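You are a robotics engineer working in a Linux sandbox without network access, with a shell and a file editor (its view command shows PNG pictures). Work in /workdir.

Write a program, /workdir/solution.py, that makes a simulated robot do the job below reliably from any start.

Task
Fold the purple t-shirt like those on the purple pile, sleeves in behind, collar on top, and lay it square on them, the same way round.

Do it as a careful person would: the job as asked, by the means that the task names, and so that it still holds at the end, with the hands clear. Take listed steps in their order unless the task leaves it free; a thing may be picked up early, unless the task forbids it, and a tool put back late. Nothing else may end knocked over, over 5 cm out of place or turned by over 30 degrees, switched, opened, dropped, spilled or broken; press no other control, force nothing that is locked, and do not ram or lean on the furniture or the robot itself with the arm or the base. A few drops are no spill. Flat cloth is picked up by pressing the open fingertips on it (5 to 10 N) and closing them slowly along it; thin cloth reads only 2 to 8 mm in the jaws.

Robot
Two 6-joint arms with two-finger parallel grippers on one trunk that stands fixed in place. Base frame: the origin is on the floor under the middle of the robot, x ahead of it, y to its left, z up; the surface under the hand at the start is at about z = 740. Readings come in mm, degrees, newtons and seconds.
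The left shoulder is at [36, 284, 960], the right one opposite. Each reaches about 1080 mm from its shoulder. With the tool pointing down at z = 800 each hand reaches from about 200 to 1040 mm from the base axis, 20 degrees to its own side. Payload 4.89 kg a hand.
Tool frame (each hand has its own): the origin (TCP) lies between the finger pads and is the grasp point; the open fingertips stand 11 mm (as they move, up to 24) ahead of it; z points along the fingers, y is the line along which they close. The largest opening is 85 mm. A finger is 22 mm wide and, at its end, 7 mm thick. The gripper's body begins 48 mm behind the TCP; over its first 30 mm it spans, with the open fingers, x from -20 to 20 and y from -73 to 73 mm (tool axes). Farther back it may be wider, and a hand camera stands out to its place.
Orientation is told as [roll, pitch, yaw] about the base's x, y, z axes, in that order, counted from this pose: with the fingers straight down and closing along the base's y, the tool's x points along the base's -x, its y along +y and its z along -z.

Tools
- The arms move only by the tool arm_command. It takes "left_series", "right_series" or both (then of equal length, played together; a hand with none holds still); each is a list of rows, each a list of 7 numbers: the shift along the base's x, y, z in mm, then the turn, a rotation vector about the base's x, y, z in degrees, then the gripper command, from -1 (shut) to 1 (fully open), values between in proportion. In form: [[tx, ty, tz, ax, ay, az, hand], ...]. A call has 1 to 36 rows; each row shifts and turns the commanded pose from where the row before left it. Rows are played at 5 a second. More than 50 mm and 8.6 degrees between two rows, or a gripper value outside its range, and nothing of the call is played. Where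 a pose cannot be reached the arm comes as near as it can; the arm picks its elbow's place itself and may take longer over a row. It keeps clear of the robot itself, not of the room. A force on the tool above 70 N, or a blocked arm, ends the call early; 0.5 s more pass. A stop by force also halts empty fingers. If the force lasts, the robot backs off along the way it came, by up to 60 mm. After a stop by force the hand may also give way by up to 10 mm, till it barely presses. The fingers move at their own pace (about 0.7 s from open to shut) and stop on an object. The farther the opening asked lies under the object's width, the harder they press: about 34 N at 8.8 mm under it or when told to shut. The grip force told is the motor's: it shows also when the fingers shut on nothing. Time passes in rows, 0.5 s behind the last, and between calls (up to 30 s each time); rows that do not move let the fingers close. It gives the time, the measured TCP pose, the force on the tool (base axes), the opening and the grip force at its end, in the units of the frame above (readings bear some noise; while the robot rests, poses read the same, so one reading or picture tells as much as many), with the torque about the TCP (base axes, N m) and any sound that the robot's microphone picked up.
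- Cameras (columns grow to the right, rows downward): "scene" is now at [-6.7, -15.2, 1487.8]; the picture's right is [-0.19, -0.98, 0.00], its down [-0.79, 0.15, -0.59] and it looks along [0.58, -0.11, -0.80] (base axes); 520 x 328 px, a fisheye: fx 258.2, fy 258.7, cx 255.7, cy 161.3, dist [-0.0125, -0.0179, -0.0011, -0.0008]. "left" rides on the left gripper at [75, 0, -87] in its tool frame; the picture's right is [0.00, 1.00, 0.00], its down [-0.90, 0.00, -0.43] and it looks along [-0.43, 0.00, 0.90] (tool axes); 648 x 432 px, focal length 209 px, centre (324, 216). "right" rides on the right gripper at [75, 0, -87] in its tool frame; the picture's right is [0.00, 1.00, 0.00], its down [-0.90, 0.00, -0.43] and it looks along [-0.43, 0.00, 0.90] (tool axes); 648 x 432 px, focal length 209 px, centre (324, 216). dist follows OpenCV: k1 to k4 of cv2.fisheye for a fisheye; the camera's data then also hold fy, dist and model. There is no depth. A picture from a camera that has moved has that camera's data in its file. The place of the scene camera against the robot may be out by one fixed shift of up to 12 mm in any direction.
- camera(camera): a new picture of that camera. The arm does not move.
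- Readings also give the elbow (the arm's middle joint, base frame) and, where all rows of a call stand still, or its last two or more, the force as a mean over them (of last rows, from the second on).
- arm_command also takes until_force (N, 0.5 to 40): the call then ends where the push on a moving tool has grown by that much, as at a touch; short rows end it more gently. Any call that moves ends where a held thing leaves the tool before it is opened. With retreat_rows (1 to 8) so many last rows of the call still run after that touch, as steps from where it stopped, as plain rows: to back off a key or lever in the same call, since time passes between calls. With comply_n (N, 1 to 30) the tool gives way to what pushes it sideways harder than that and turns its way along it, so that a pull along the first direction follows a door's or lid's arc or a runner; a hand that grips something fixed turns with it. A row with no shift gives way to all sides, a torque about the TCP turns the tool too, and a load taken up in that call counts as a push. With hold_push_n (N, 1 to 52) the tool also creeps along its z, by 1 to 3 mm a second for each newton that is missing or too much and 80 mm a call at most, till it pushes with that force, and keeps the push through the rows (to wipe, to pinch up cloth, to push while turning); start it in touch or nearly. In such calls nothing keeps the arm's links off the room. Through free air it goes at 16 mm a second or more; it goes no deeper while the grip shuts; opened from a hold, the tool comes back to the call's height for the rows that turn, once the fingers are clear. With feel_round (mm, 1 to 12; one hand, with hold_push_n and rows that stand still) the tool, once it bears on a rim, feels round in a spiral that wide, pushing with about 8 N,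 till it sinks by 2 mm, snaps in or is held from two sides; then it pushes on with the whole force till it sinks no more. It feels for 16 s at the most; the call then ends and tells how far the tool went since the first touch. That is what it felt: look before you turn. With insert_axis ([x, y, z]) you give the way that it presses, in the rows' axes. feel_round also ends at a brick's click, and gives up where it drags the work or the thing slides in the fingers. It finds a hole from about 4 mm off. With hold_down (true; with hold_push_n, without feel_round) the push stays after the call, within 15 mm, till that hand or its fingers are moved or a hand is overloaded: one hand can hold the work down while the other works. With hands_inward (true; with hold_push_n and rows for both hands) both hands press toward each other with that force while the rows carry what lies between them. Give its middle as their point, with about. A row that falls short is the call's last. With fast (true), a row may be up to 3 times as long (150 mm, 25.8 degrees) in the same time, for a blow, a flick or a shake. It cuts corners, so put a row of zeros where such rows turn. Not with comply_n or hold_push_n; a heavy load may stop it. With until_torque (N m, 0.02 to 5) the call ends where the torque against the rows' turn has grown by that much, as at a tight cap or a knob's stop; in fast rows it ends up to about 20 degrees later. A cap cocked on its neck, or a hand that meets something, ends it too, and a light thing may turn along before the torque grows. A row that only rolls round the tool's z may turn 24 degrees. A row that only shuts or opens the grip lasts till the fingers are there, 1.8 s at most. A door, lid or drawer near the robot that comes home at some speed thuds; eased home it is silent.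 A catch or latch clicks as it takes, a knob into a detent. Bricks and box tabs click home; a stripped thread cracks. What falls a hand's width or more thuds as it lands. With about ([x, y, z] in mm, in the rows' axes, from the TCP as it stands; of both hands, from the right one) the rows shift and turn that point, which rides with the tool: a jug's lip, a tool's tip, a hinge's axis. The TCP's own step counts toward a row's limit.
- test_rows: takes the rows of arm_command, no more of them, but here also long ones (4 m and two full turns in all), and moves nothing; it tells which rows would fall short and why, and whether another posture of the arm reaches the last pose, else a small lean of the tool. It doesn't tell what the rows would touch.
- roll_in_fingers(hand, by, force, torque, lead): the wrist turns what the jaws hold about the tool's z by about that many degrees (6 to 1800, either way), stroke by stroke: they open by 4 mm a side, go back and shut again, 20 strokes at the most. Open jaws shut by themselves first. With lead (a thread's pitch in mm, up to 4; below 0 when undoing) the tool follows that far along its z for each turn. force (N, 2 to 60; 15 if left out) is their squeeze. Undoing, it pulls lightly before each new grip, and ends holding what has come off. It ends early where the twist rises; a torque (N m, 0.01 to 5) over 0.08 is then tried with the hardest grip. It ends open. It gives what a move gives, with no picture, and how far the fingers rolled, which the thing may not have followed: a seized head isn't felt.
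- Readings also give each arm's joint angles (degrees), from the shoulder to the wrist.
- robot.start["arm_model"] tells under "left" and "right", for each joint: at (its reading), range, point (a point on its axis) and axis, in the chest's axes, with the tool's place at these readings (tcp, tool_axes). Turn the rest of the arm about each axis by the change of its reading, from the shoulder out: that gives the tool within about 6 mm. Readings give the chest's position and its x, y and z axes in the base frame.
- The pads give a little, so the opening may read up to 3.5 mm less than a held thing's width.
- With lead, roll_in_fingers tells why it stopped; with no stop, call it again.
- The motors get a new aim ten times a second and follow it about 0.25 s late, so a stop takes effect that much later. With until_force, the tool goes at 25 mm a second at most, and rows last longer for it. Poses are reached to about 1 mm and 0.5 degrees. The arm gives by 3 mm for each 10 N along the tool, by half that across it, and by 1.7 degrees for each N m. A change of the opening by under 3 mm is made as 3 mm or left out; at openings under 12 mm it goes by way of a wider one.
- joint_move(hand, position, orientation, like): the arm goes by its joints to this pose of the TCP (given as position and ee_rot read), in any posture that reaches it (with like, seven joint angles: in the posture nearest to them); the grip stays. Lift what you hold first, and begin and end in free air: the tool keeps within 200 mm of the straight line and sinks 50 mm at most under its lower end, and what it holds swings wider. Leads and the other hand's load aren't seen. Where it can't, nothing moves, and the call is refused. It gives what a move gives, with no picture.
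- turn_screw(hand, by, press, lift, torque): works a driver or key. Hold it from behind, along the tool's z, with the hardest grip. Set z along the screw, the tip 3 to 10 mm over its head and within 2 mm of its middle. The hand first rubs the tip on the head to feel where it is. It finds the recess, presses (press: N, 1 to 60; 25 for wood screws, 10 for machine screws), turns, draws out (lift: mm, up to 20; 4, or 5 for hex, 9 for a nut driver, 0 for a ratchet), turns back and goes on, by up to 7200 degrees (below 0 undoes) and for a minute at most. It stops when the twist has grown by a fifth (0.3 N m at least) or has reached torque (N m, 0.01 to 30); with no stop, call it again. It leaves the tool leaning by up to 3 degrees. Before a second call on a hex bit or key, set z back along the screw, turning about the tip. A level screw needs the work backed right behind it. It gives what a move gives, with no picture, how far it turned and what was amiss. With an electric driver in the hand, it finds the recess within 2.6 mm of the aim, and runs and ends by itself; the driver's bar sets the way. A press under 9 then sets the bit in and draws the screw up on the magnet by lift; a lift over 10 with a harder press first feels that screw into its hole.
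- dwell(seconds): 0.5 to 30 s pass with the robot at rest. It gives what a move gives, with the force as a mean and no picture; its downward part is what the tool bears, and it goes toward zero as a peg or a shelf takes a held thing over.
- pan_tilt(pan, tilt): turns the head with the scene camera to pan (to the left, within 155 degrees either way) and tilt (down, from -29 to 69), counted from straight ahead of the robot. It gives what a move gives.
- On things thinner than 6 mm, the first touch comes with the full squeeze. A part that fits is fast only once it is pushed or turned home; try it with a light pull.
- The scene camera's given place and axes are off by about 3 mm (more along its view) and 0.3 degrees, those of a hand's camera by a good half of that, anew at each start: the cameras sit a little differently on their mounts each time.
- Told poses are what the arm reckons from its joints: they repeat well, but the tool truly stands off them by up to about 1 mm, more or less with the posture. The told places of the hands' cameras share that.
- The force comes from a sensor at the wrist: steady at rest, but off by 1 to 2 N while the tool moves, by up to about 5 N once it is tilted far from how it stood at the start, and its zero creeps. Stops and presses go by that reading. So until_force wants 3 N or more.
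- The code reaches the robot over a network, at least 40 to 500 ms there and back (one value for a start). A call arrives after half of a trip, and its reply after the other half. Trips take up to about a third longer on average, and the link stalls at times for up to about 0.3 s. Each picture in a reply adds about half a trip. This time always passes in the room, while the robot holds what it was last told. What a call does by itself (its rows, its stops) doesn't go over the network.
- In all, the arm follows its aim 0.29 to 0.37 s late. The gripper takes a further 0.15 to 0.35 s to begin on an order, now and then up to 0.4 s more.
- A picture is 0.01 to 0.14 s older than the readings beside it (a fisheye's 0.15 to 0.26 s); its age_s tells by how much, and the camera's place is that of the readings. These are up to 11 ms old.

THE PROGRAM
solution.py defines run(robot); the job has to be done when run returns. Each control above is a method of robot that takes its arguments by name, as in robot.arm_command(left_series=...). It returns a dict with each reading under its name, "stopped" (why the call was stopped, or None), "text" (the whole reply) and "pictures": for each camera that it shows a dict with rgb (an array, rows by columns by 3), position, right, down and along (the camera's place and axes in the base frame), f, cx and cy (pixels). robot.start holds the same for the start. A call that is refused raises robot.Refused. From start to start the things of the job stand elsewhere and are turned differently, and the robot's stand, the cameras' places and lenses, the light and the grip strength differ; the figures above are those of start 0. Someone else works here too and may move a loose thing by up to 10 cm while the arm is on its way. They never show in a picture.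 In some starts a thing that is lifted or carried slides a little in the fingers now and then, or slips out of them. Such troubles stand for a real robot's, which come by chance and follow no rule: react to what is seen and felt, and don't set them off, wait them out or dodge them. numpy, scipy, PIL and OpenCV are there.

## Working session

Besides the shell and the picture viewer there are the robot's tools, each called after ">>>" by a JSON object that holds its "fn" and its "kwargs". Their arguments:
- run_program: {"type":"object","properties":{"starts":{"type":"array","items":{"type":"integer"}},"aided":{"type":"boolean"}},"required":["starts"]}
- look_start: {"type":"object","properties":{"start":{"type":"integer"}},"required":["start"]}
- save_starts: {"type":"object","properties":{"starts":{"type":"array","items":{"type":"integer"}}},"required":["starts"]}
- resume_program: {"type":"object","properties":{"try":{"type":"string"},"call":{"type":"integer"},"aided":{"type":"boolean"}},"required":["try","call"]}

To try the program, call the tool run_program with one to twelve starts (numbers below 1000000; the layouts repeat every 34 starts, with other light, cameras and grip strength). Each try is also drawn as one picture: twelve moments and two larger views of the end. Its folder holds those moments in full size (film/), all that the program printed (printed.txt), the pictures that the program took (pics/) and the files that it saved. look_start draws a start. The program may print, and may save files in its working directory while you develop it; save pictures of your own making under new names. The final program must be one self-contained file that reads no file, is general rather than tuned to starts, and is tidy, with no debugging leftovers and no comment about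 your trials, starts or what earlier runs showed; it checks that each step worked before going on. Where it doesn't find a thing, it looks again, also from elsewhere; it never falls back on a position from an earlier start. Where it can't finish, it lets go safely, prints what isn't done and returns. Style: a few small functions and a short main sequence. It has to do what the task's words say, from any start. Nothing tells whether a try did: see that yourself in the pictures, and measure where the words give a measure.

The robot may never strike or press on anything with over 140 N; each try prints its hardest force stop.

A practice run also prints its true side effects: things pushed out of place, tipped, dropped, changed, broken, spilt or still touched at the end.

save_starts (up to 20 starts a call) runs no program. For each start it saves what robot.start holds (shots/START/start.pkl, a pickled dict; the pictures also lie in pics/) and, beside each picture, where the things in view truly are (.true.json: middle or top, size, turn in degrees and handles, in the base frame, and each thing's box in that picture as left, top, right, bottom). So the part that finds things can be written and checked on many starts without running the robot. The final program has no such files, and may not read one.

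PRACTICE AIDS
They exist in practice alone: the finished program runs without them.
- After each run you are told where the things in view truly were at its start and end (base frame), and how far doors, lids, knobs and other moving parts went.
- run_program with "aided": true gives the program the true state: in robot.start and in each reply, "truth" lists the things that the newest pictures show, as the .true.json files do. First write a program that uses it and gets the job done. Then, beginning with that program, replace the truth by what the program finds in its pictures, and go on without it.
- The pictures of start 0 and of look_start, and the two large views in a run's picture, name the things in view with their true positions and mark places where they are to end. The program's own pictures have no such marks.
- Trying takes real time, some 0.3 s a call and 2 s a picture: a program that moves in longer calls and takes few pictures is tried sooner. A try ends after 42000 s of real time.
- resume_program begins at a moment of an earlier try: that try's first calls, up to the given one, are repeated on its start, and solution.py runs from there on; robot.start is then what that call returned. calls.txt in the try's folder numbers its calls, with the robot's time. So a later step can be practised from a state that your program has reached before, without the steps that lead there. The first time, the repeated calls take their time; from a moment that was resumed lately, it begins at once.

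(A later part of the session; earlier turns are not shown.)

```bash
cd /workdir; ls; ls src dev mock; wc -l src/* dev/tail.py
```

```text
dev
mock
pics
runs
shots
solution.py
src
start0
dev:
dry.py
e1.py
e2.py
e3.py
e4.py
fits.py
layouts.pkl
layouts.py
ld.py
lib.py
looks.py
mk.py
mont.py
old
ov.py
ov2.py
piles.py
pinches.py
seq.py
sol_008.py
sol_012.py
starts.py
tail.py

mock:
cloth.py
full.py
jit.py
par.py
t1.py
t2.py
t3.py
t4.py
world.py

src:
a_head.py
b_see.py
c_shirt.py
d_arms.py
e_plan.py
f_steps.py
g_spread.py
h_fold.py
i_main.py
   86 src/a_head.py
  131 src/b_see.py
  170 src/c_shirt.py
  182 src/d_arms.py
  110 src/e_plan.py
  142 src/f_steps.py
  107 src/g_spread.py
  184 src/h_fold.py
   53 src/i_main.py
   39 dev/tail.py
 1204 total
```

```bash
cd /workdir; cat src/a_head.py src/b_see.py
```

```text
"""Spread out the crumpled t-shirt, fold it like those on the pile and lay it on them."""
import itertools
from collections import namedtuple

import cv2
import numpy as np
from scipy import ndimage
from scipy.optimize import least_squares
from scipy.spatial import cKDTree
from scipy.spatial.transform import Rotation

HANDS = ("left", "right")
TABLE_Z = 740.0
PILE_HEIGHT = 41.0
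FOLDED_SIZE = (215.0, 200.0)
FOLDED_PRINT = (-62.0, 20.0)
PACKET_SIZE = (234.0, 207.0)


class Trouble(Exception):
    """A step has failed; the shirt has to be put down and looked at again."""


class Missed(Trouble):
    """A pinch has caught nothing, and the shirt lies as it did."""


class GiveUp(Exception):
    """The job cannot be finished."""


# ---------------------------------------------------------------- plane geometry

def unit(v):
    return np.asarray(v, float) / (np.linalg.norm(v, axis=-1, keepdims=True) + 1e-9)


def along(degrees):
    return np.array([np.cos(np.radians(degrees)), np.sin(np.radians(degrees))])


def bearing(v):
    return np.degrees(np.arctan2(v[1], v[0]))


def across(v):
    return np.asarray(v)[..., ::-1] * (-1, 1)


def wrap(degrees, period=360.0):
    return (degrees + period / 2) % period - period / 2


class Box(namedtuple("Box", "centre heading length width", defaults=(0, 0))):
    """A rectangle in the plane. Its own coordinates run along the heading and to the left of it."""

    def axes(self):
        return np.array([along(self.heading), along(self.heading + 90)])

    def place(self, own):
        return self.centre + np.asarray(own, float) @ self.axes()

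    def own(self, points):
        return (np.asarray(points, float)[..., :2] - self.centre) @ self.axes().T

    def outside(self, points):
        """Signed distance of points from the outline, negative within."""
        over = np.abs(self.own(points)) - (self.length / 2, self.width / 2)
        return np.linalg.norm(np.maximum(over, 0), axis=-1) + np.minimum(over.max(-1), 0)

    def corners(self):
        return self.place(np.array([[1, 1], [1, -1], [-1, -1], [-1, 1]]) * (self.length / 2, self.width / 2))


def box_round(points):
    """The smallest rectangle round the points, headed along its longer side."""
    centre, (a, b), angle = cv2.minAreaRect(np.asarray(points, np.float32))
    return Box(np.array(centre), angle + (0 if a >= b else 90), max(a, b), min(a, b))


def snug(box, outline):
    """The rectangle near the box whose sides follow the outline best, whatever sticks out here and there."""
    numbers = least_squares(lambda p: Box(p[:2], *p[2:]).outside(outline), [*box.centre, *box[1:]],
                            loss="cauchy", f_scale=5).x
    return Box(numbers[:2], *numbers[2:])


# ---------------------------------------------------------------- pictures

def project(picture, points):
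    """Pixels of base-frame points; those out of view land far outside the picture."""
    axes = np.array([picture["right"], picture["down"], picture["along"]], np.float32)
    x, y, z = np.moveaxis((points - np.asarray(picture["position"], np.float32)) @ axes.T, -1, 0)
    if picture.get("model") == "fisheye":
        radius = np.hypot(x, y) + 1e-6
        angle = np.arctan2(radius, z)
        scale = angle * np.polyval([*picture["dist"][::-1], 1.0], angle ** 2) / radius
        scale = np.where(angle < 1.0, scale, 1e4)
    else:
        scale = np.where(z > 1, 1 / np.maximum(z, 1), 1e4)
    u = picture["cx"] + picture["f"] * x * scale
    v = picture["cy"] + picture.get("fy", picture["f"]) * y * scale
    return np.stack([u - 0.5, v - 0.5], -1).astype(np.float32)


def colours(rgb):
    """Redness, yellowness and brightness as logarithms; the first two hardly change with the light."""
    red, green, blue = np.moveaxis(np.log(rgb.astype(np.float32) + 6), -1, 0)
    return red - green, green - blue, green


def is_purple(rgb):
    redness, yellowness, _ = colours(rgb)
    return (yellowness < -0.13) & (redness > 0.03) & (rgb[..., 2] > 22)


def disc(radius):
    size = 2 * max(1, round(radius)) + 1
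    return cv2.getStructuringElement(cv2.MORPH_ELLIPSE, (size, size))


def morph(mask, operation, radius):
    return cv2.morphologyEx(mask.astype(np.uint8), operation, disc(radius)) > 0


def blobs(mask, least):
    """The connected parts of a mask that have at least so many pixels, the largest first."""
    count, labels, stats, _ = cv2.connectedComponentsWithStats(mask.astype(np.uint8))
    order = sorted(range(1, count), key=lambda i: -stats[i, cv2.CC_STAT_AREA])
    return [labels == i for i in order if stats[i, cv2.CC_STAT_AREA] >= least]


class Grid:
    """A level patch of the base frame as an image: columns run along x, rows along y."""

    def __init__(self, centre, half_size, step):
        self.step = step
        self.origin = np.asarray(centre, float) - half_size
        ticks = np.arange(0, 2 * half_size, step, dtype=np.float32)
        self.points = np.stack(np.meshgrid(ticks, ticks), -1) + self.origin.astype(np.float32)

    def view(self, picture, height):
        """The picture as it falls on the patch at that height; what is out of view is black."""
        level = np.full(self.points.shape[:2] + (1,), height, np.float32)
        pixels = project(picture, np.concatenate([self.points, level], -1))
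        return cv2.remap(np.ascontiguousarray(picture["rgb"]), pixels, None, cv2.INTER_LINEAR)

    def pixels(self, points):
        return (np.asarray(points) - self.origin) / self.step

    def outline(self, mask):
        contours, _ = cv2.findContours(mask.astype(np.uint8), cv2.RETR_EXTERNAL, cv2.CHAIN_APPROX_NONE)
        return max(contours, key=len)[:, 0] * self.step + self.origin

    def area(self, mask):
        return mask.sum() * self.step ** 2


def cloth_masks(rgb, step):
    """All the purple cloth in a top view, and the pale print on it."""
    purple = morph(is_purple(rgb), cv2.MORPH_OPEN, 1)
    if not purple.any():
        return purple, purple
    redness, _, brightness = colours(rgb)
    pale = (redness < np.median(redness[purple]) - 0.2) & (brightness > np.median(brightness[purple]) + 0.4)
    pale = morph(pale & ~purple & morph(purple, cv2.MORPH_CLOSE, 36 / step), cv2.MORPH_OPEN, 1)
    return morph(purple | pale, cv2.MORPH_CLOSE, 1), pale


def find_table(pictures):
    """The table top: the rectangle round all that has the colour of the wood beside the shirts."""
    grid = Grid((900, 100), 1300, 6.0)
    top = np.zeros(grid.points.shape[:2], bool)
    for picture in pictures:
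        rgb = cv2.GaussianBlur(grid.view(picture, TABLE_Z), (0, 0), 0.8)
        cloth = morph(is_purple(rgb), cv2.MORPH_OPEN, 3) & (np.linalg.norm(grid.points, axis=-1) < 1200)
        beside = morph(cloth, cv2.MORPH_DILATE, 12) & ~morph(cloth, cv2.MORPH_DILATE, 4) & (rgb[..., 0] > 30)
        if beside.sum() < 200:
            continue
        redness, yellowness, _ = colours(rgb)
        red, yellow = np.median(redness[beside]), np.median(yellowness[beside])
        wood = (np.abs(redness - red) < 0.09) & (np.abs(yellowness - yellow) < 0.3 * yellow)
        wood = morph(wood, cv2.MORPH_OPEN, 4)
        top |= sum((part for part in blobs(wood, 300) if (part & beside).any()), cloth)
    parts = blobs(morph(top, cv2.MORPH_CLOSE, 4), 3000)
    if not parts:
        return None
    rough = box_round(grid.outline(morph(parts[0], cv2.MORPH_OPEN, 8)))
    ends = []
    for own in rough.own(grid.points[parts[0]]).T:
        counts, edges = np.histogram(own, np.arange(own.min(), own.max() + 12, 12))
        full = np.flatnonzero(counts > 0.45 * np.percentile(counts, 70))
        ends.append((edges[full[0]], edges[full[-1] + 1]))
    return Box(rough.place(np.mean(ends, 1)), rough.heading, *np.ptp(ends, axis=1))


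def find_pile(picture, near, radius):
    """The top shirt of the pile, headed towards its collar: a purple rectangle with the print at one end."""
    grid = Grid(near, radius + 200, 3.0 if radius < 300 else 5.0)
    cloth, pale = cloth_masks(grid.view(picture, TABLE_Z + PILE_HEIGHT), grid.step)
    found = []
    for mark in blobs(morph(pale, cv2.MORPH_CLOSE, 20 / grid.step), 2500 / grid.step ** 2):
        middle = grid.points[mark & pale].mean(0)
        close = np.linalg.norm(grid.points - middle, axis=-1) < 260
        for heading in range(0, 360, 5):
            box = Box(Box(middle, heading).place(np.negative(FOLDED_PRINT)), heading, *FOLDED_SIZE)
            gaps = box.outside(grid.points[close])
            score = cloth[close][gaps < 0].mean() - cloth[close][(gaps > 10) & (gaps < 40)].mean()
            if score > 0.6 and np.linalg.norm(box.centre - near) < radius:
                found.append((score, box, mark))
    if not found:
        return None
    _, box, mark = max(found, key=lambda entry: entry[0])
    outline = grid.outline(max(blobs(cloth, 1), key=lambda part: (part & mark).sum()))
    box = snug(box, outline[np.abs(box.outside(outline)) < 45])
    return box if np.abs(np.subtract(box[2:], FOLDED_SIZE)).max() < 50 else None
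```

```bash
cd /workdir; cat src/c_shirt.py
```

```text
# ---------------------------------------------------------------- the shirt's shape

# The flat shirt, from the middle of its hem: along towards the collar, and to the side.
HEM_CORNER, ARMPIT, CUFF, SLEEVE_TIP, SLEEVE_TOP = (0, 166), (272, 167), (263, 208), (356, 260), (403, 197)
SHOULDER, NECK_SIDE, COLLAR_TIP, NAPE = (439, 135), (463, 72), (474, 54), (460, 0)
HALF_PATTERN = np.array([(0, 0), HEM_CORNER, ARMPIT, CUFF, SLEEVE_TIP, SLEEVE_TOP, SHOULDER, NECK_SIDE, COLLAR_TIP, NAPE], float)
# The print is a crescent: a disc less another, each given by its middle and its radius.
MOON, MOON_RADIUS, BITE, BITE_RADIUS = np.array([300.0, 0.0]), 56.0, np.array([300.0, -26.0]), 45.0
SPACING = 6.0

# A pinch: where, along which line, how far open, and by how many degrees the outer finger is held lower.
Grip = namedtuple("Grip", "spot inward opening dip", defaults=(40.0, 0.0))


def resample(polygon):
    """Evenly spaced points round a polygon, anticlockwise, and the outward normals there."""
    if cv2.contourArea(np.float32(polygon), True) < 0:
        polygon = polygon[::-1]
    closed = np.vstack([polygon, polygon[:1]])
    walked = np.append(0, np.cumsum(np.linalg.norm(np.diff(closed, axis=0), axis=1)))
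    points = np.stack([np.interp(np.arange(0, walked[-1], SPACING), walked, c) for c in closed.T], -1)
    return points, across(unit(np.roll(points, 2, 0) - np.roll(points, -2, 0)))


PATTERN, PATTERN_NORMALS = resample(np.vstack([HALF_PATTERN, HALF_PATTERN[-2:0:-1] * (1, -1)]))


def stretch(start, end, side=1):
    """The part of the pattern's edge within a rectangle of its own coordinates."""
    corners = np.multiply([start, end], (1, side))
    return ((PATTERN >= corners.min(0)) & (PATTERN <= corners.max(0))).all(1)


WHOLE, NECK = stretch((-5, -300), (500, 300)), stretch((430, -130), (500, 130))


def scoop(point, inward, opening, dip=0.0):
    """A pinch with one finger just off the edge, which takes all the layers there."""
    return Grip(point + (opening / 2 - 4) * inward, inward, opening, dip)


def chest_frame(grid, pale):
    """Where the flat shirt would lie, judged by its print alone; None if too little of that shows."""
    parts = blobs(pale, 2000 / grid.step ** 2)
    if not parts:
        return None
    edge = resample(grid.outline(parts[0]))[0]

    def frame_at(x, y, heading):
        return Box(Box(np.array([x, y]), heading).place(-MOON), heading)

    def errors(numbers):
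        own = frame_at(*numbers).own(edge)
        return np.maximum(np.linalg.norm(own - MOON, axis=1) - MOON_RADIUS, BITE_RADIUS - np.linalg.norm(own - BITE, axis=1)) + 1

    best = min((least_squares(errors, [*(edge.mean(0) - 20 * along(heading + 90)), heading], loss="cauchy", f_scale=3, max_nfev=25)
                for heading in range(0, 360, 45)), key=lambda result: result.cost)
    return frame_at(*best.x) if SPACING * np.sum(np.abs(best.fun) < 4) > 200 else None


class Sight:
    """The loose shirt as seen from above."""

    def __init__(self, grid, mask, pale, creased):
        self.points, self.creased = grid.points[mask], creased[mask]
        self.area, self.print_area = grid.area(mask), grid.area(pale & mask)
        self.centre = self.points.mean(0)
        self.chest = chest_frame(grid, pale & mask)
        self.outline, self.normals = resample(ndimage.gaussian_filter1d(grid.outline(mask), 1.5, axis=0, mode="wrap"))
        self.tree = cKDTree(np.hstack([self.outline, 18 * self.normals]))

    def matches(self, frame):
        """For each point of the pattern laid at the frame: how well the outline follows it, and which point does."""
        gap, nearest = self.tree.query(np.hstack([frame.place(PATTERN), 18 * PATTERN_NORMALS @ frame.axes()]))
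        return np.exp(-(gap / 11) ** 2), nearest

    def settle(self, frame, part=WHOLE, stiffness=0.5):
        """Nudges that part of the pattern on to the outline that it nearly follows; stiffness holds back its turn."""
        pivot = PATTERN[part].mean(0)
        for softness in (0.12, 0.12, 0.25, 0.25, 0.5, 0.5, 1, 1):
            quality, nearest = self.matches(frame)
            placed, normals = frame.place(PATTERN), self.normals[nearest]
            levers = np.column_stack([normals, (across(placed - frame.place(pivot)) * normals).sum(1) / 300])
            weighted = levers.T * part * quality ** softness
            errors = ((self.outline[nearest] - placed) * normals).sum(1)
            change = np.linalg.solve(weighted @ levers + np.diag([0.5, 0.5, stiffness]), weighted @ errors)
            heading = frame.heading + np.degrees(change[2] / 300)
            frame = Box(Box(frame.place(pivot) + change[:2], heading).place(-pivot), heading)
        return frame

    def support(self, frame):
        """The length of outline that the pattern explains, less a share for the cloth that lies outside it."""
        quality, _ = self.matches(frame)
        polygon = np.float32(PATTERN[::2])
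        stray = np.mean([cv2.pointPolygonTest(polygon, p, True) < -12 for p in frame.own(self.points[::97]).tolist()])
        return SPACING * quality.sum() - stray * self.area / 50

    def fit(self):
        """Where the flat pattern lies, judged by the print and by as much of the outline as shows."""
        if self.chest:
            turned = (Box(Box(self.chest.place(MOON), self.chest.heading + turn).place(-MOON), self.chest.heading + turn) for turn in (0, -7, 7))
            return max(map(self.settle, turned), key=self.support)
        guesses = []
        for heading in range(0, 360, 5):
            axes = Box(0, heading).axes()
            seen, known = np.nonzero(self.normals @ (PATTERN_NORMALS @ axes).T > 0.96)
            offsets = self.outline[seen] - PATTERN[known] @ axes - self.centre
            votes, *edges = np.histogram2d(*offsets.T, bins=100, range=[(-600, 600)] * 2)
            votes = cv2.GaussianBlur(votes, (0, 0), 0.7)
            row, column = np.unravel_index(votes.argmax(), votes.shape)
            guesses.append((votes.max(), Box(self.centre + (edges[0][row] + 6, edges[1][column] + 6), heading)))
        guesses.sort(key=lambda guess: -guess[0])
        return max((self.settle(frame) for _, frame in guesses[:24]), key=self.support)

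    def follows(self, frame, part):
        """The share of that part of the pattern's edge that shows in the outline."""
        return np.mean(self.matches(frame)[0][part] > 0.25)

    def creases(self, box):
        """The share of the cloth within the box that shows creases or edges."""
        return self.creased[box.outside(self.points) < 0].mean()

    def nearest(self, point):
        return self.outline[np.linalg.norm(self.outline - point, axis=1).argmin()]

    def grip(self, point, opening=40.0):
        """The pinch across the edge at a point of the outline."""
        return scoop(point, unit(self.points[np.linalg.norm(self.points - point, axis=1) < 45].mean(0) - point), opening)

    def edge(self, frame, direction, offset):
        """How far the cloth reaches from the frame's origin in a direction of its own, that far to the left of it."""
        own = Box(frame.centre, frame.heading + direction).own(self.points)
        return own[np.abs(own[:, 1] - offset) < 6, 0].max(initial=-1000)

    def box(self, heading, length, width):
        """The rectangle of a folded shirt that should have about this heading and size."""
        return snug(Box(self.centre, heading, length, width), self.outline)


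def crease_mask(rgb, plain):
    """Where the plain cloth in a top view is clearly lighter or darker than close by."""
    brightness = np.log(rgb.astype(np.float32).mean(-1) + 6)
    inner = morph(plain, cv2.MORPH_ERODE, 3).astype(np.float32)
    fine, coarse = (cv2.GaussianBlur(brightness * inner, (0, 0), blur) / (cv2.GaussianBlur(inner, (0, 0), blur) + 1e-6) for blur in (1.2, 4))
    return (np.abs(fine - coarse) > 0.035) & (inner > 0)


def sight_of(pictures, bench, centre, thickness, on_pile=False):
    """Joins hand-camera pictures into one view of the loose shirt; None if it is in none of them."""
    grid = Grid(centre, 560, 2.5)
    level = np.dstack([grid.points, np.full(grid.points.shape[:2], TABLE_Z + thickness, np.float32)])
    nearest = np.full(level.shape[:2], np.inf)
    cloth, pale, creased = np.zeros((3,) + nearest.shape, bool)
    for picture in pictures:
        column, row = np.moveaxis(project(picture, level), -1, 0)
        clear = (np.abs(column - picture["cx"]) < picture["cx"] - 2) & (row > 1) & (row < picture["cy"] + 22)
        eye = np.asarray(picture["position"])
        over_pile = eye[:2] + (grid.points - eye[:2]) * (1 - PILE_HEIGHT / (eye[2] - TABLE_Z))
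        clear &= on_pile | (np.minimum(bench.pile.outside(over_pile), bench.pile.outside(grid.points)) > 28)
        distance = np.where(clear, np.linalg.norm(grid.points - eye[:2], axis=-1), np.inf)
        better = distance < nearest
        rgb = grid.view(picture, TABLE_Z + thickness)
        masks = cloth_masks(rgb, grid.step)
        for merged, mask in zip((cloth, pale, creased), (*masks, crease_mask(rgb, is_purple(rgb) & masks[0] & ~masks[1]))):
            merged[better] = mask[better]
        nearest = np.minimum(nearest, distance)
    parts = blobs(cloth & (bench.table.outside(grid.points) < 25), 8000 / grid.step ** 2)
    return Sight(grid, ndimage.binary_fill_holes(parts[0]), pale, creased) if parts else None
```

```bash
cd /workdir; cat src/d_arms.py src/e_plan.py src/f_steps.py
```

```text
# ---------------------------------------------------------------- the arms

SIDE = {"left": 1, "right": -1}
BASE = {hand: np.array([60.0, 420.0 * side]) for hand, side in SIDE.items()}
SHOULDER_Z, UPPER_ARM, FOREARM, WRIST_OFFSET, HAND_LENGTH, FINGERTIP = 960.0, 425.0, 392.0, 134.0, 264.0, 22.0
ARM_SPAN = (170.0, 803.0)
UPRIGHT_REACH = 895.0
FULL_REACH = 1035.0


class Pose(namedtuple("Pose", "point yaw lean opening")):
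    """Where the fingertips are, the hand's turn, the way it leans (degrees along x and y), the jaws' opening."""

    def rotation(self):
        return (Rotation.from_rotvec([self.lean[1], -self.lean[0], 0], degrees=True)
                * Rotation.from_euler("z", self.yaw, degrees=True))

    def pointing(self):
        angle = np.radians(np.linalg.norm(self.lean))
        return np.append(unit(self.lean) * np.sin(angle), -np.cos(angle))

    def tcp(self):
        return self.point - FINGERTIP * self.pointing()

    def blend(self, other, part):
        return Pose(*(a + (b - a) * part for a, b in zip(self[:3], other[:3])), other.opening)

    def shifted(self, x=0.0, y=0.0, z=0.0):
        return self._replace(point=self.point + (x, y, z))


def arm_heading(hand, point):
    """The direction of the upright plane in which the arm lies when its wrist is over the point."""
    offset = point[:2] - BASE[hand]
    return bearing(offset) + SIDE[hand] * np.degrees(np.arcsin(WRIST_OFFSET / max(np.linalg.norm(offset), 140)))


def arm_span(hand, pose):
    """How far the forearm's end has to be from the shoulder for this pose."""
    pointing = pose.pointing()
    wrist = pose.point - HAND_LENGTH * pointing
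    outward = along(arm_heading(hand, wrist))
    wrist = wrist - 100 * unit(np.cross(pointing, np.append(across(outward), 0)))
    return np.hypot(max((wrist[:2] - BASE[hand]) @ outward, 0), wrist[2] - SHOULDER_Z)


def reaching(hand, spot, height, yaw, opening=0.0, lean=(0, 0), outward=None):
    """The pose at that height over the table, leaning otherwise than asked only where the arm's length needs it."""
    point = np.append(spot, TABLE_Z + height)
    heading = arm_heading(hand, point)
    asked = Pose(point, heading + np.clip(yaw - heading, -160, 160), np.asarray(lean, float), opening)
    most = np.interp(height, [0, 150], [40, 70]) * np.sign(arm_span(hand, asked) - ARM_SPAN[0])
    utmost = asked._replace(lean=most * along(heading if outward is None else outward))
    poses = (asked.blend(utmost, part) for part in np.linspace(0, 1, 36))
    return next((pose for pose in poses if ARM_SPAN[0] <= arm_span(hand, pose) <= ARM_SPAN[1]), utmost)


def pinching(hand, grip, others, turn):
    """Both fingertips on the table, the camera away from the other hand, the wrist free for the turn to come."""
    heading = arm_heading(hand, grip.spot)
    distance = np.linalg.norm(grip.spot - BASE[hand])
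    liked, freedom = heading, np.interp(distance, [UPRIGHT_REACH, FULL_REACH], [60, 10])
    if distance < UPRIGHT_REACH:
        inward = sum(200 * unit(other - grip.spot) / np.linalg.norm(other - grip.spot) for other in others)
        away = np.clip(wrap(bearing(along(heading) + 2 * inward) - heading), -60, 60)
        liked, freedom = heading + (away if abs(turn) < 30 else np.clip(-turn / 2, -70, 70)), 90
    yaw = liked + np.clip(wrap(bearing(grip.inward) + 90 - liked, 180), -freedom, freedom)
    pose = reaching(hand, grip.spot, 0, yaw, grip.opening, grip.dip * grip.inward, outward=yaw)
    return pose.shifted(z=11 * np.sin(np.radians(np.linalg.norm(pose.lean))))


def swing(left, right):
    """How far the line through both hands is turned from lying square in front of the robot."""
    return wrap(bearing(left - right) - 90)


def between(start, end, part):
    """The hands' poses part of the way along; two hands swing round each other instead of cutting the corner."""
    poses = {hand: start[hand].blend(end[hand], part) for hand in start}
    if len(poses) == 2:
        first, now, last = ([p[hand].point[:2] for hand in HANDS] for p in (start, poses, end))
        angle, distance = (np.interp(part, [0, 1], values) for values in
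                           zip(*((swing(*pair), np.linalg.norm(np.subtract(*pair))) for pair in (first, last))))
        missing = distance * along(angle + 90) - np.subtract(*now)
        poses = {hand: pose.shifted(*SIDE[hand] * missing / 2) for hand, pose in poses.items()}
    return poses


def rows_between(start, end, step):
    """The fewest rows that take the hands from start to end by at most step mm a row."""
    for count in itertools.count(1):
        path = [between(start, end, i / count) for i in range(count + 1)]
        rows = {hand: np.array([[*(b.tcp() - a.tcp()), *(b.rotation() * a.rotation().inv()).as_rotvec(degrees=True),
                                 b.opening / 42.5 - 1] for a, b in itertools.pairwise(p[hand] for p in path)])
                for hand in start}
        every = np.vstack(list(rows.values()))
        turn = max(abs(end[hand].yaw - start[hand].yaw) for hand in start) / count
        if np.linalg.norm(every[:, :3], axis=1).max() <= step and max(turn, *np.linalg.norm(every[:, 3:6], axis=1)) <= 8:
            return rows


class Arms:
    """Moves the two hands through poses and keeps track of where they are."""

    def __init__(self, robot):
        self.robot = robot
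        self.pan = None
        self.let_go_at = []
        self.pose = {}
        for hand in HANDS:
            opening = robot.start[hand + "_opening"]
            self.pose[hand] = Pose(None, 0.0, None, min(opening, 85.0) if opening > 15 else 0.0)
        self.read(robot.start)

    def read(self, reply):
        self.reply = reply
        for hand, last in self.pose.items():
            rotation = Rotation.from_euler("xyz", reply[hand + "_ee_rot"], degrees=True)
            pointing = rotation.apply([0, 0, -1])
            lean = unit(pointing[:2]) * np.degrees(np.arccos(min(1.0, -pointing[2])))
            upright = Rotation.from_rotvec([lean[1], -lean[0], 0], degrees=True).inv() * rotation
            point = reply[hand + "_position"] + FINGERTIP * pointing
            heading = arm_heading(hand, point)
            yaw = heading + wrap(upright.as_rotvec(degrees=True)[2] - heading)
            self.pose[hand] = Pose(point, yaw, lean, last.opening)

    def play(self, series, **options):
        """Sends rows for the hands named; tells whether all of them were played."""
        for first in range(0, len(next(iter(series.values()))), 36):
            part = {hand + "_series": np.array(rows[first:first + 36], float).tolist() for hand, rows in series.items()}
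            self.read(self.robot.arm_command(**part, **options))
            for hand in series:
                self.pose[hand] = self.pose[hand]._replace(opening=(part[hand + "_series"][-1][6] + 1) * 42.5)
            if self.reply["stopped"]:
                return False
        return True

    def move(self, *stops, step=48.0, **options):
        """Takes the hands through the stops, each a pose for one or both of them."""
        at = {hand: self.pose[hand] for hand in HANDS if any(hand in stop for stop in stops)}
        legs = []
        for stop in stops:
            legs.append(rows_between(at, {**at, **stop}, step))
            at.update(stop)
        return self.play({hand: np.vstack([leg[hand] for leg in legs]) for hand in at}, **options)

    def jaws(self, openings, **options):
        """Rows that stand still, one for each of a hand's openings."""
        return self.play({hand: [[0] * 6 + [mm / 42.5 - 1] for mm in series] for hand, series in openings.items()}, **options)

    def to(self, spots, height, turn=0.0, lean=(0, 0)):
        """A stop with the hands over these spots at one height or one each, their jaws as they are."""
        return {hand: reaching(hand, spot, level, self.pose[hand].yaw + turn, self.pose[hand].opening, lean)
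                for (hand, spot), level in zip(spots.items(), np.broadcast_to(height, len(spots)))}

    def spots(self, hands=HANDS):
        return {hand: self.pose[hand].point[:2] for hand in hands}

    def turn_to(self, spots):
        """The turn of the line through both hands when they go to these spots."""
        return swing(spots["left"], spots["right"]) - swing(*self.spots().values())

    def holding(self, least=0.6):
        return [hand for hand in HANDS if self.pose[hand].opening == 0 and self.reply[hand + "_opening"] > least]

    def held_near(self, point):
        """Whether a hand last let go of the cloth about here."""
        return any(np.linalg.norm(point - spot) < 60 for spot in self.let_go_at)

    def face(self, spot):
        """Turns the head to the spot, unless it is well in view already."""
        if abs(self.pan - bearing(spot)) > 20:
            self.turn_head(bearing(spot))

    def turn_head(self, pan):
        self.pan = float(pan)
        self.robot.pan_tilt(pan=self.pan, tilt=47)

    def picture(self, camera):
        return self.robot.camera(camera=camera)["pictures"][camera]



# ---------------------------------------------------------------- where to work

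TOO_AWKWARD = 8.0
FOLD_LINE = 102.0
CORNER = 82.0
SLIDES = (0, 75, 150, 225, 300)
GIRTH = np.array([105, 105, 145, 100, 55, 55, 60, 60], np.float32)


def strain(hand, spots, reach=FULL_REACH):
    """How awkward it is for the hand to reach the spots: nothing when near, a lot when it cannot."""
    distance = np.linalg.norm(spots - BASE[hand], axis=-1)
    return ((np.maximum(distance - reach + 160, 0) / 160) ** 2 + np.maximum(distance - reach, 0) / 2
            + np.maximum(330 - distance, 0) / 20)


def skeleton(hand, spots, height):
    """Points along the arm, from the shoulder to the gripper, with the hand over the spots."""
    offset = ((spots - BASE[hand]) @ (1, 1j)).astype(np.complex64)
    distance = np.maximum(np.abs(offset), 250)
    outward = offset / distance * np.exp(1j * SIDE[hand] * np.arcsin(WRIST_OFFSET / distance))
    tip = np.sqrt(distance ** 2 - WRIST_OFFSET ** 2) + 1j * np.float32(TABLE_Z + height - SHOULDER_Z)
    wrist = tip - 100 + 1j * np.float32(HAND_LENGTH)
    span = np.minimum(np.abs(wrist), ARM_SPAN[1])
    wrist = wrist / np.abs(wrist) * span
    elbow = UPPER_ARM * wrist / span * np.exp(1j * np.arccos((UPPER_ARM ** 2 + span ** 2 - FOREARM ** 2) / (2 * UPPER_ARM * span)))
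    in_plane = np.stack([elbow / 3, elbow * 2 / 3, elbow, (elbow + wrist) / 2, wrist, wrist, wrist + 100, (wrist + 100 + tip) / 2], -1)
    inward = np.float32([1, 1, 1, 0, 0, 1, 1, 1]) * WRIST_OFFSET * SIDE[hand]
    return np.complex64(BASE[hand] @ (1, 1j)) + outward[..., None] * (in_plane.real - 1j * inward), in_plane.imag


def clearance(left, right, height=0):
    """The gap between the arms with their hands over these spots."""
    (a, a_up), (b, b_up) = skeleton("left", left, height), skeleton("right", right, height)
    gaps = np.hypot(np.abs(a[..., None] - b[..., None, :]), a_up[..., None] - b_up[..., None, :])
    return (gaps - GIRTH[:, None] - GIRTH).min((-1, -2))


def pair_strain(left, right, height=0, reach=FULL_REACH):
    """The same for both hands at once, which also have to keep clear of each other's arms."""
    gap = clearance(left, right, height)
    return (strain("left", left, reach) + strain("right", right, reach)
            + (np.maximum(25 - gap, 0) / 25) ** 2 + np.maximum(-gap, 0) / 2)


def either_way(first, second):
    return np.minimum(pair_strain(first, second), pair_strain(second, first))


def hands_for(first, second):
    """The hands that take two spots, shared out the easier way."""
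    return HANDS if pair_strain(first, second) <= pair_strain(second, first) else HANDS[::-1]


class Bench:
    """The table and the pile on it."""

    def __init__(self, table, pile):
        self.table, self.pile = table, pile
        own = np.mgrid[-table.length / 2:table.length / 2:25, -table.width / 2:table.width / 2:25]
        spots = table.place(own.reshape(2, -1).T)
        self.spots = spots[np.minimum(strain("left", spots), strain("right", spots)) < 30]
        self.plans = {(hand, side): self.plan_folds(hand, side) for hand in HANDS for side in (1, -1)}

    def crowding(self, spots):
        """The cost of cloth lying at the spots: nothing when well on the table and clear of the pile."""
        clear = np.minimum(-self.table.outside(spots) - 15, self.pile.outside(spots) - 35)
        return (np.clip(60 - clear, 0, 60) / 60) ** 2 + np.maximum(-clear, 0) / 10

    def cover(self, at, lengthwise, crosswise):
        """The cost of cloth covering a rectangle of own coordinates."""
        return sum(self.crowding(at(a, b)) for a in np.linspace(*lengthwise, 3) for b in np.linspace(*crosswise, 3))

    def best(self, headings, cost):
        """The least cost and its frame; cost gets a heading and a function that places own coordinates."""
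        found = []
        for heading in headings:
            costs = cost(heading, lambda *own: Box(self.spots, heading).place(own))
            found.append((costs.min(), Box(self.spots[costs.argmin()], heading)))
        return min(found, key=lambda entry: entry[0])

    def halving(self, at, slide):
        """The cost of sliding a strip along itself, collar first, and folding it in half there."""
        def corners(lengthwise, height=0):
            return pair_strain(at(lengthwise, -CORNER), at(lengthwise, CORNER), height)
        return (corners(440) + corners(425 + slide, 75) + 2 * corners(25 + slide) + slide / 200
                + self.cover(at, (slide, slide + 235), (-FOLD_LINE, FOLD_LINE)))

    def plan_folds(self, shoulder_hand, side):
        """Where to lay the shirt face down, that side still open, so that all further folds are within reach."""
        def cost(heading, at):
            def ends(upper, lower, height=0):
                pair = at(upper[0], upper[1] * side), at(lower[0], lower[1] * side)
                return pair_strain(*pair[::SIDE[shoulder_hand]], height)
            return (ends((435, 250), (16, 250), 350) + ends((435, -FOLD_LINE), (16, -FOLD_LINE))
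                    + ends((345, 240), (22, 155)) + ends((350, -10), (22, 65))
                    + np.min([self.halving(at, slide) for slide in SLIDES[::2]], 0)
                    + 2 * self.cover(at, (0, 465), (-FOLD_LINE * side, 169 * side)) + 2 * self.crowding(at(360, 256 * side))
                    + (wrap(heading + 180 - self.pile.heading) / 120) ** 2)
        return self.best(180 - SIDE[shoulder_hand] * np.arange(0, 81, 10), cost)

    def drawback(self, shoulder_hand, sides=(1, -1)):
        """How much worse than need be the folding goes with the shoulder in that hand."""
        return min(self.plans[shoulder_hand, side][0] for side in sides) - min(cost for cost, _ in self.plans.values())

    def side_strain(self, shoulder, hem):
        """How awkward it is to take a side of the shirt by its two ends and to go on from there."""
        return np.minimum(pair_strain(shoulder, hem) + self.drawback("left"), pair_strain(hem, shoulder) + self.drawback("right"))

# ---------------------------------------------------------------- looking

def survey(arms):
    """Finds the table and the pile, turning the head until it has."""
    pictures = list(arms.robot.start["pictures"].values())
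    for pan in (0, -40, 40):
        arms.turn_head(pan)
        pictures.insert(0, arms.picture("scene"))
        table = find_table(pictures)
        pile = next(filter(None, (find_pile(picture, np.array([600.0, 0.0]), 800) for picture in pictures)), None)
        if table and pile:
            return Bench(table, pile)
        stand_back(arms, HANDS)
    raise GiveUp("the table or the pile was not found")


def stand_back(arms, hands):
    arms.move({hand: reaching(hand, BASE[hand] + (380, 30 * SIDE[hand]), 420, 0, 85) for hand in hands})


def locate(arms, bench):
    """Roughly where the loose shirt lies, as the head's camera sees it."""
    grid = Grid((800, 0), 900, 5.0)
    free = (bench.pile.outside(grid.points) > 40) & (bench.table.outside(grid.points) < 0)
    for pan in (None, -40, 40):
        if pan:
            stand_back(arms, HANDS)
            arms.turn_head(pan)
        cloth, _ = cloth_masks(grid.view(arms.picture("scene"), TABLE_Z + 15), grid.step)
        for part in blobs(cloth & free, 6000 / grid.step ** 2):
            return grid.points[part].mean(0)
    raise GiveUp("the loose shirt was not found")


def overhead(hand, spot, height):
    """The pose from which the hand's camera looks down on the spot and on what lies inward of it."""
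    offset = spot - BASE[hand]
    spot = BASE[hand] + unit(offset) * np.clip(np.linalg.norm(offset), 330, 870)
    return reaching(hand, spot, height, -90 * SIDE[hand], 85)


def pictures_from_above(arms, centre):
    arms.move({hand: overhead(hand, centre + (0, 130 * SIDE[hand]), 430) for hand in HANDS})
    return [arms.picture(hand) for hand in HANDS]


def look(arms, bench, centre, thickness=4):
    """The loose shirt from above, with both hands' cameras."""
    for _ in range(4):
        pictures = pictures_from_above(arms, centre)
        bench.pile = find_pile(arms.picture("scene"), bench.pile.centre, 150) or bench.pile
        sight = sight_of(pictures, bench, centre, thickness)
        if sight and abs(sight.centre[1] - centre[1]) < 120:
            return sight
        centre = sight.centre if sight else locate(arms, bench)
    raise GiveUp("the loose shirt was not found")


def print_faces_robot(arms, bench):
    """Whether the head's camera sees the print on the shirt that hangs between the hands."""
    picture = arms.picture("scene")
    below = (arms.pose["left"].point + arms.pose["right"].point) / 2 - (0, 0, 170)
    pixel = project(picture, below[None])[0, ::-1]
    purple = is_purple(picture["rgb"])
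    parts = blobs(morph(purple, cv2.MORPH_OPEN, 1), 300)
    if not parts:
        raise Trouble("no shirt hangs between the hands")
    shirt = min(parts, key=lambda part: np.linalg.norm(np.argwhere(part) - pixel, axis=1).min())
    redness, _, brightness = colours(picture["rgb"])
    pale = np.uint8((redness < np.median(redness[shirt]) - 0.15) & (brightness > np.median(brightness[shirt]) + 0.4))
    pile = project(picture, np.column_stack([bench.pile.corners(), [TABLE_Z + PILE_HEIGHT] * 4]))
    if np.abs(pile).max() < 1000:
        cv2.fillConvexPoly(pale, np.int32(pile), 0)
    count = (pale & ~purple & ndimage.binary_fill_holes(morph(shirt, cv2.MORPH_CLOSE, 4))).sum()
    say("print pixels", count)
    return count > 50


# ---------------------------------------------------------------- handling cloth

def pinch(arms, grips, thickness=6.0, push=7, turn=0.0):
    """Presses open fingertips on the cloth and closes them."""
    poses = {hand: pinching(hand, grip, [grips[other].spot for other in grips if other != hand], turn)
             for hand, grip in grips.items()}
    above = {hand: reaching(hand, pose.point[:2], 120, pose.yaw, pose.opening) for hand, pose in poses.items()}
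    if not arms.move(above, {hand: pose.shifted(z=thickness + 2) for hand, pose in poses.items()}):
        raise Trouble("the hands were stopped on their way to the cloth")
    arms.jaws({hand: [grip.opening] * 3 + [0] for hand, grip in grips.items()}, hold_push_n=push, insert_axis=[0, 0, -1])
    if len(arms.holding(1.0)) < len(grips):
        raise Missed("a pinch missed the cloth")


def carry(arms, *stops, **options):
    """A move with cloth in the hands, which has to be there still at its end."""
    held = arms.holding()
    if not arms.move(*stops, **options) or arms.holding() != held:
        raise Trouble("the cloth slipped, or a hand was stopped")


def release(arms, hands, opening=34.0):
    """Opens the jaws, draws the fingers back along themselves and lifts them."""
    arms.let_go_at = list(arms.spots(hands).values())
    arms.jaws({hand: [opening] for hand in hands})
    back = {hand: arms.pose[hand].shifted(*-35 * arms.pose[hand].pointing()) for hand in hands}
    arms.move(back, {hand: reaching(hand, pose.point[:2], pose.point[2] - TABLE_Z + 80, pose.yaw, opening)
                     for hand, pose in back.items()})


def lay_strip(arms, bench, hand):
    """Hangs the shirt from one hand and lays it out in a line, both ends within reach."""
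    def cost(heading, at):
        return (strain(hand, at(0, 0)) + strain(hand, at(500, 0), 930) + either_way(at(0, 0), at(480, 0))
                + bench.cover(at, (0, 500), (-90, 90)))
    _, frame = bench.best(range(0, 360, 20), cost)
    carry(arms, arms.to(arms.spots([hand]), max(250, arms.pose[hand].point[2] - TABLE_Z)),
          *(arms.to({hand: frame.place((a, 0))}, height) for a, height in ((500, 590), (60, 60), (0, 15))))
    release(arms, [hand])
    return frame.place((250, 0))


def let_go(arms, bench):
    """Puts down whatever is still held after a step has failed, and lifts the hands."""
    for _ in range(3):
        held = arms.holding()
        aloft = [hand for hand in held if arms.pose[hand].point[2] > TABLE_Z + 100]
        try:
            if len(aloft) == 1:
                free = [hand for hand in HANDS if hand not in aloft]
                release(arms, free)
                stand_back(arms, free)
                lay_strip(arms, bench, aloft[0])
            else:
                if aloft:
                    carry(arms, arms.to(arms.spots(), 70))
                release(arms, HANDS)
            return
        except Trouble:
            continue
    release(arms, HANDS)
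```

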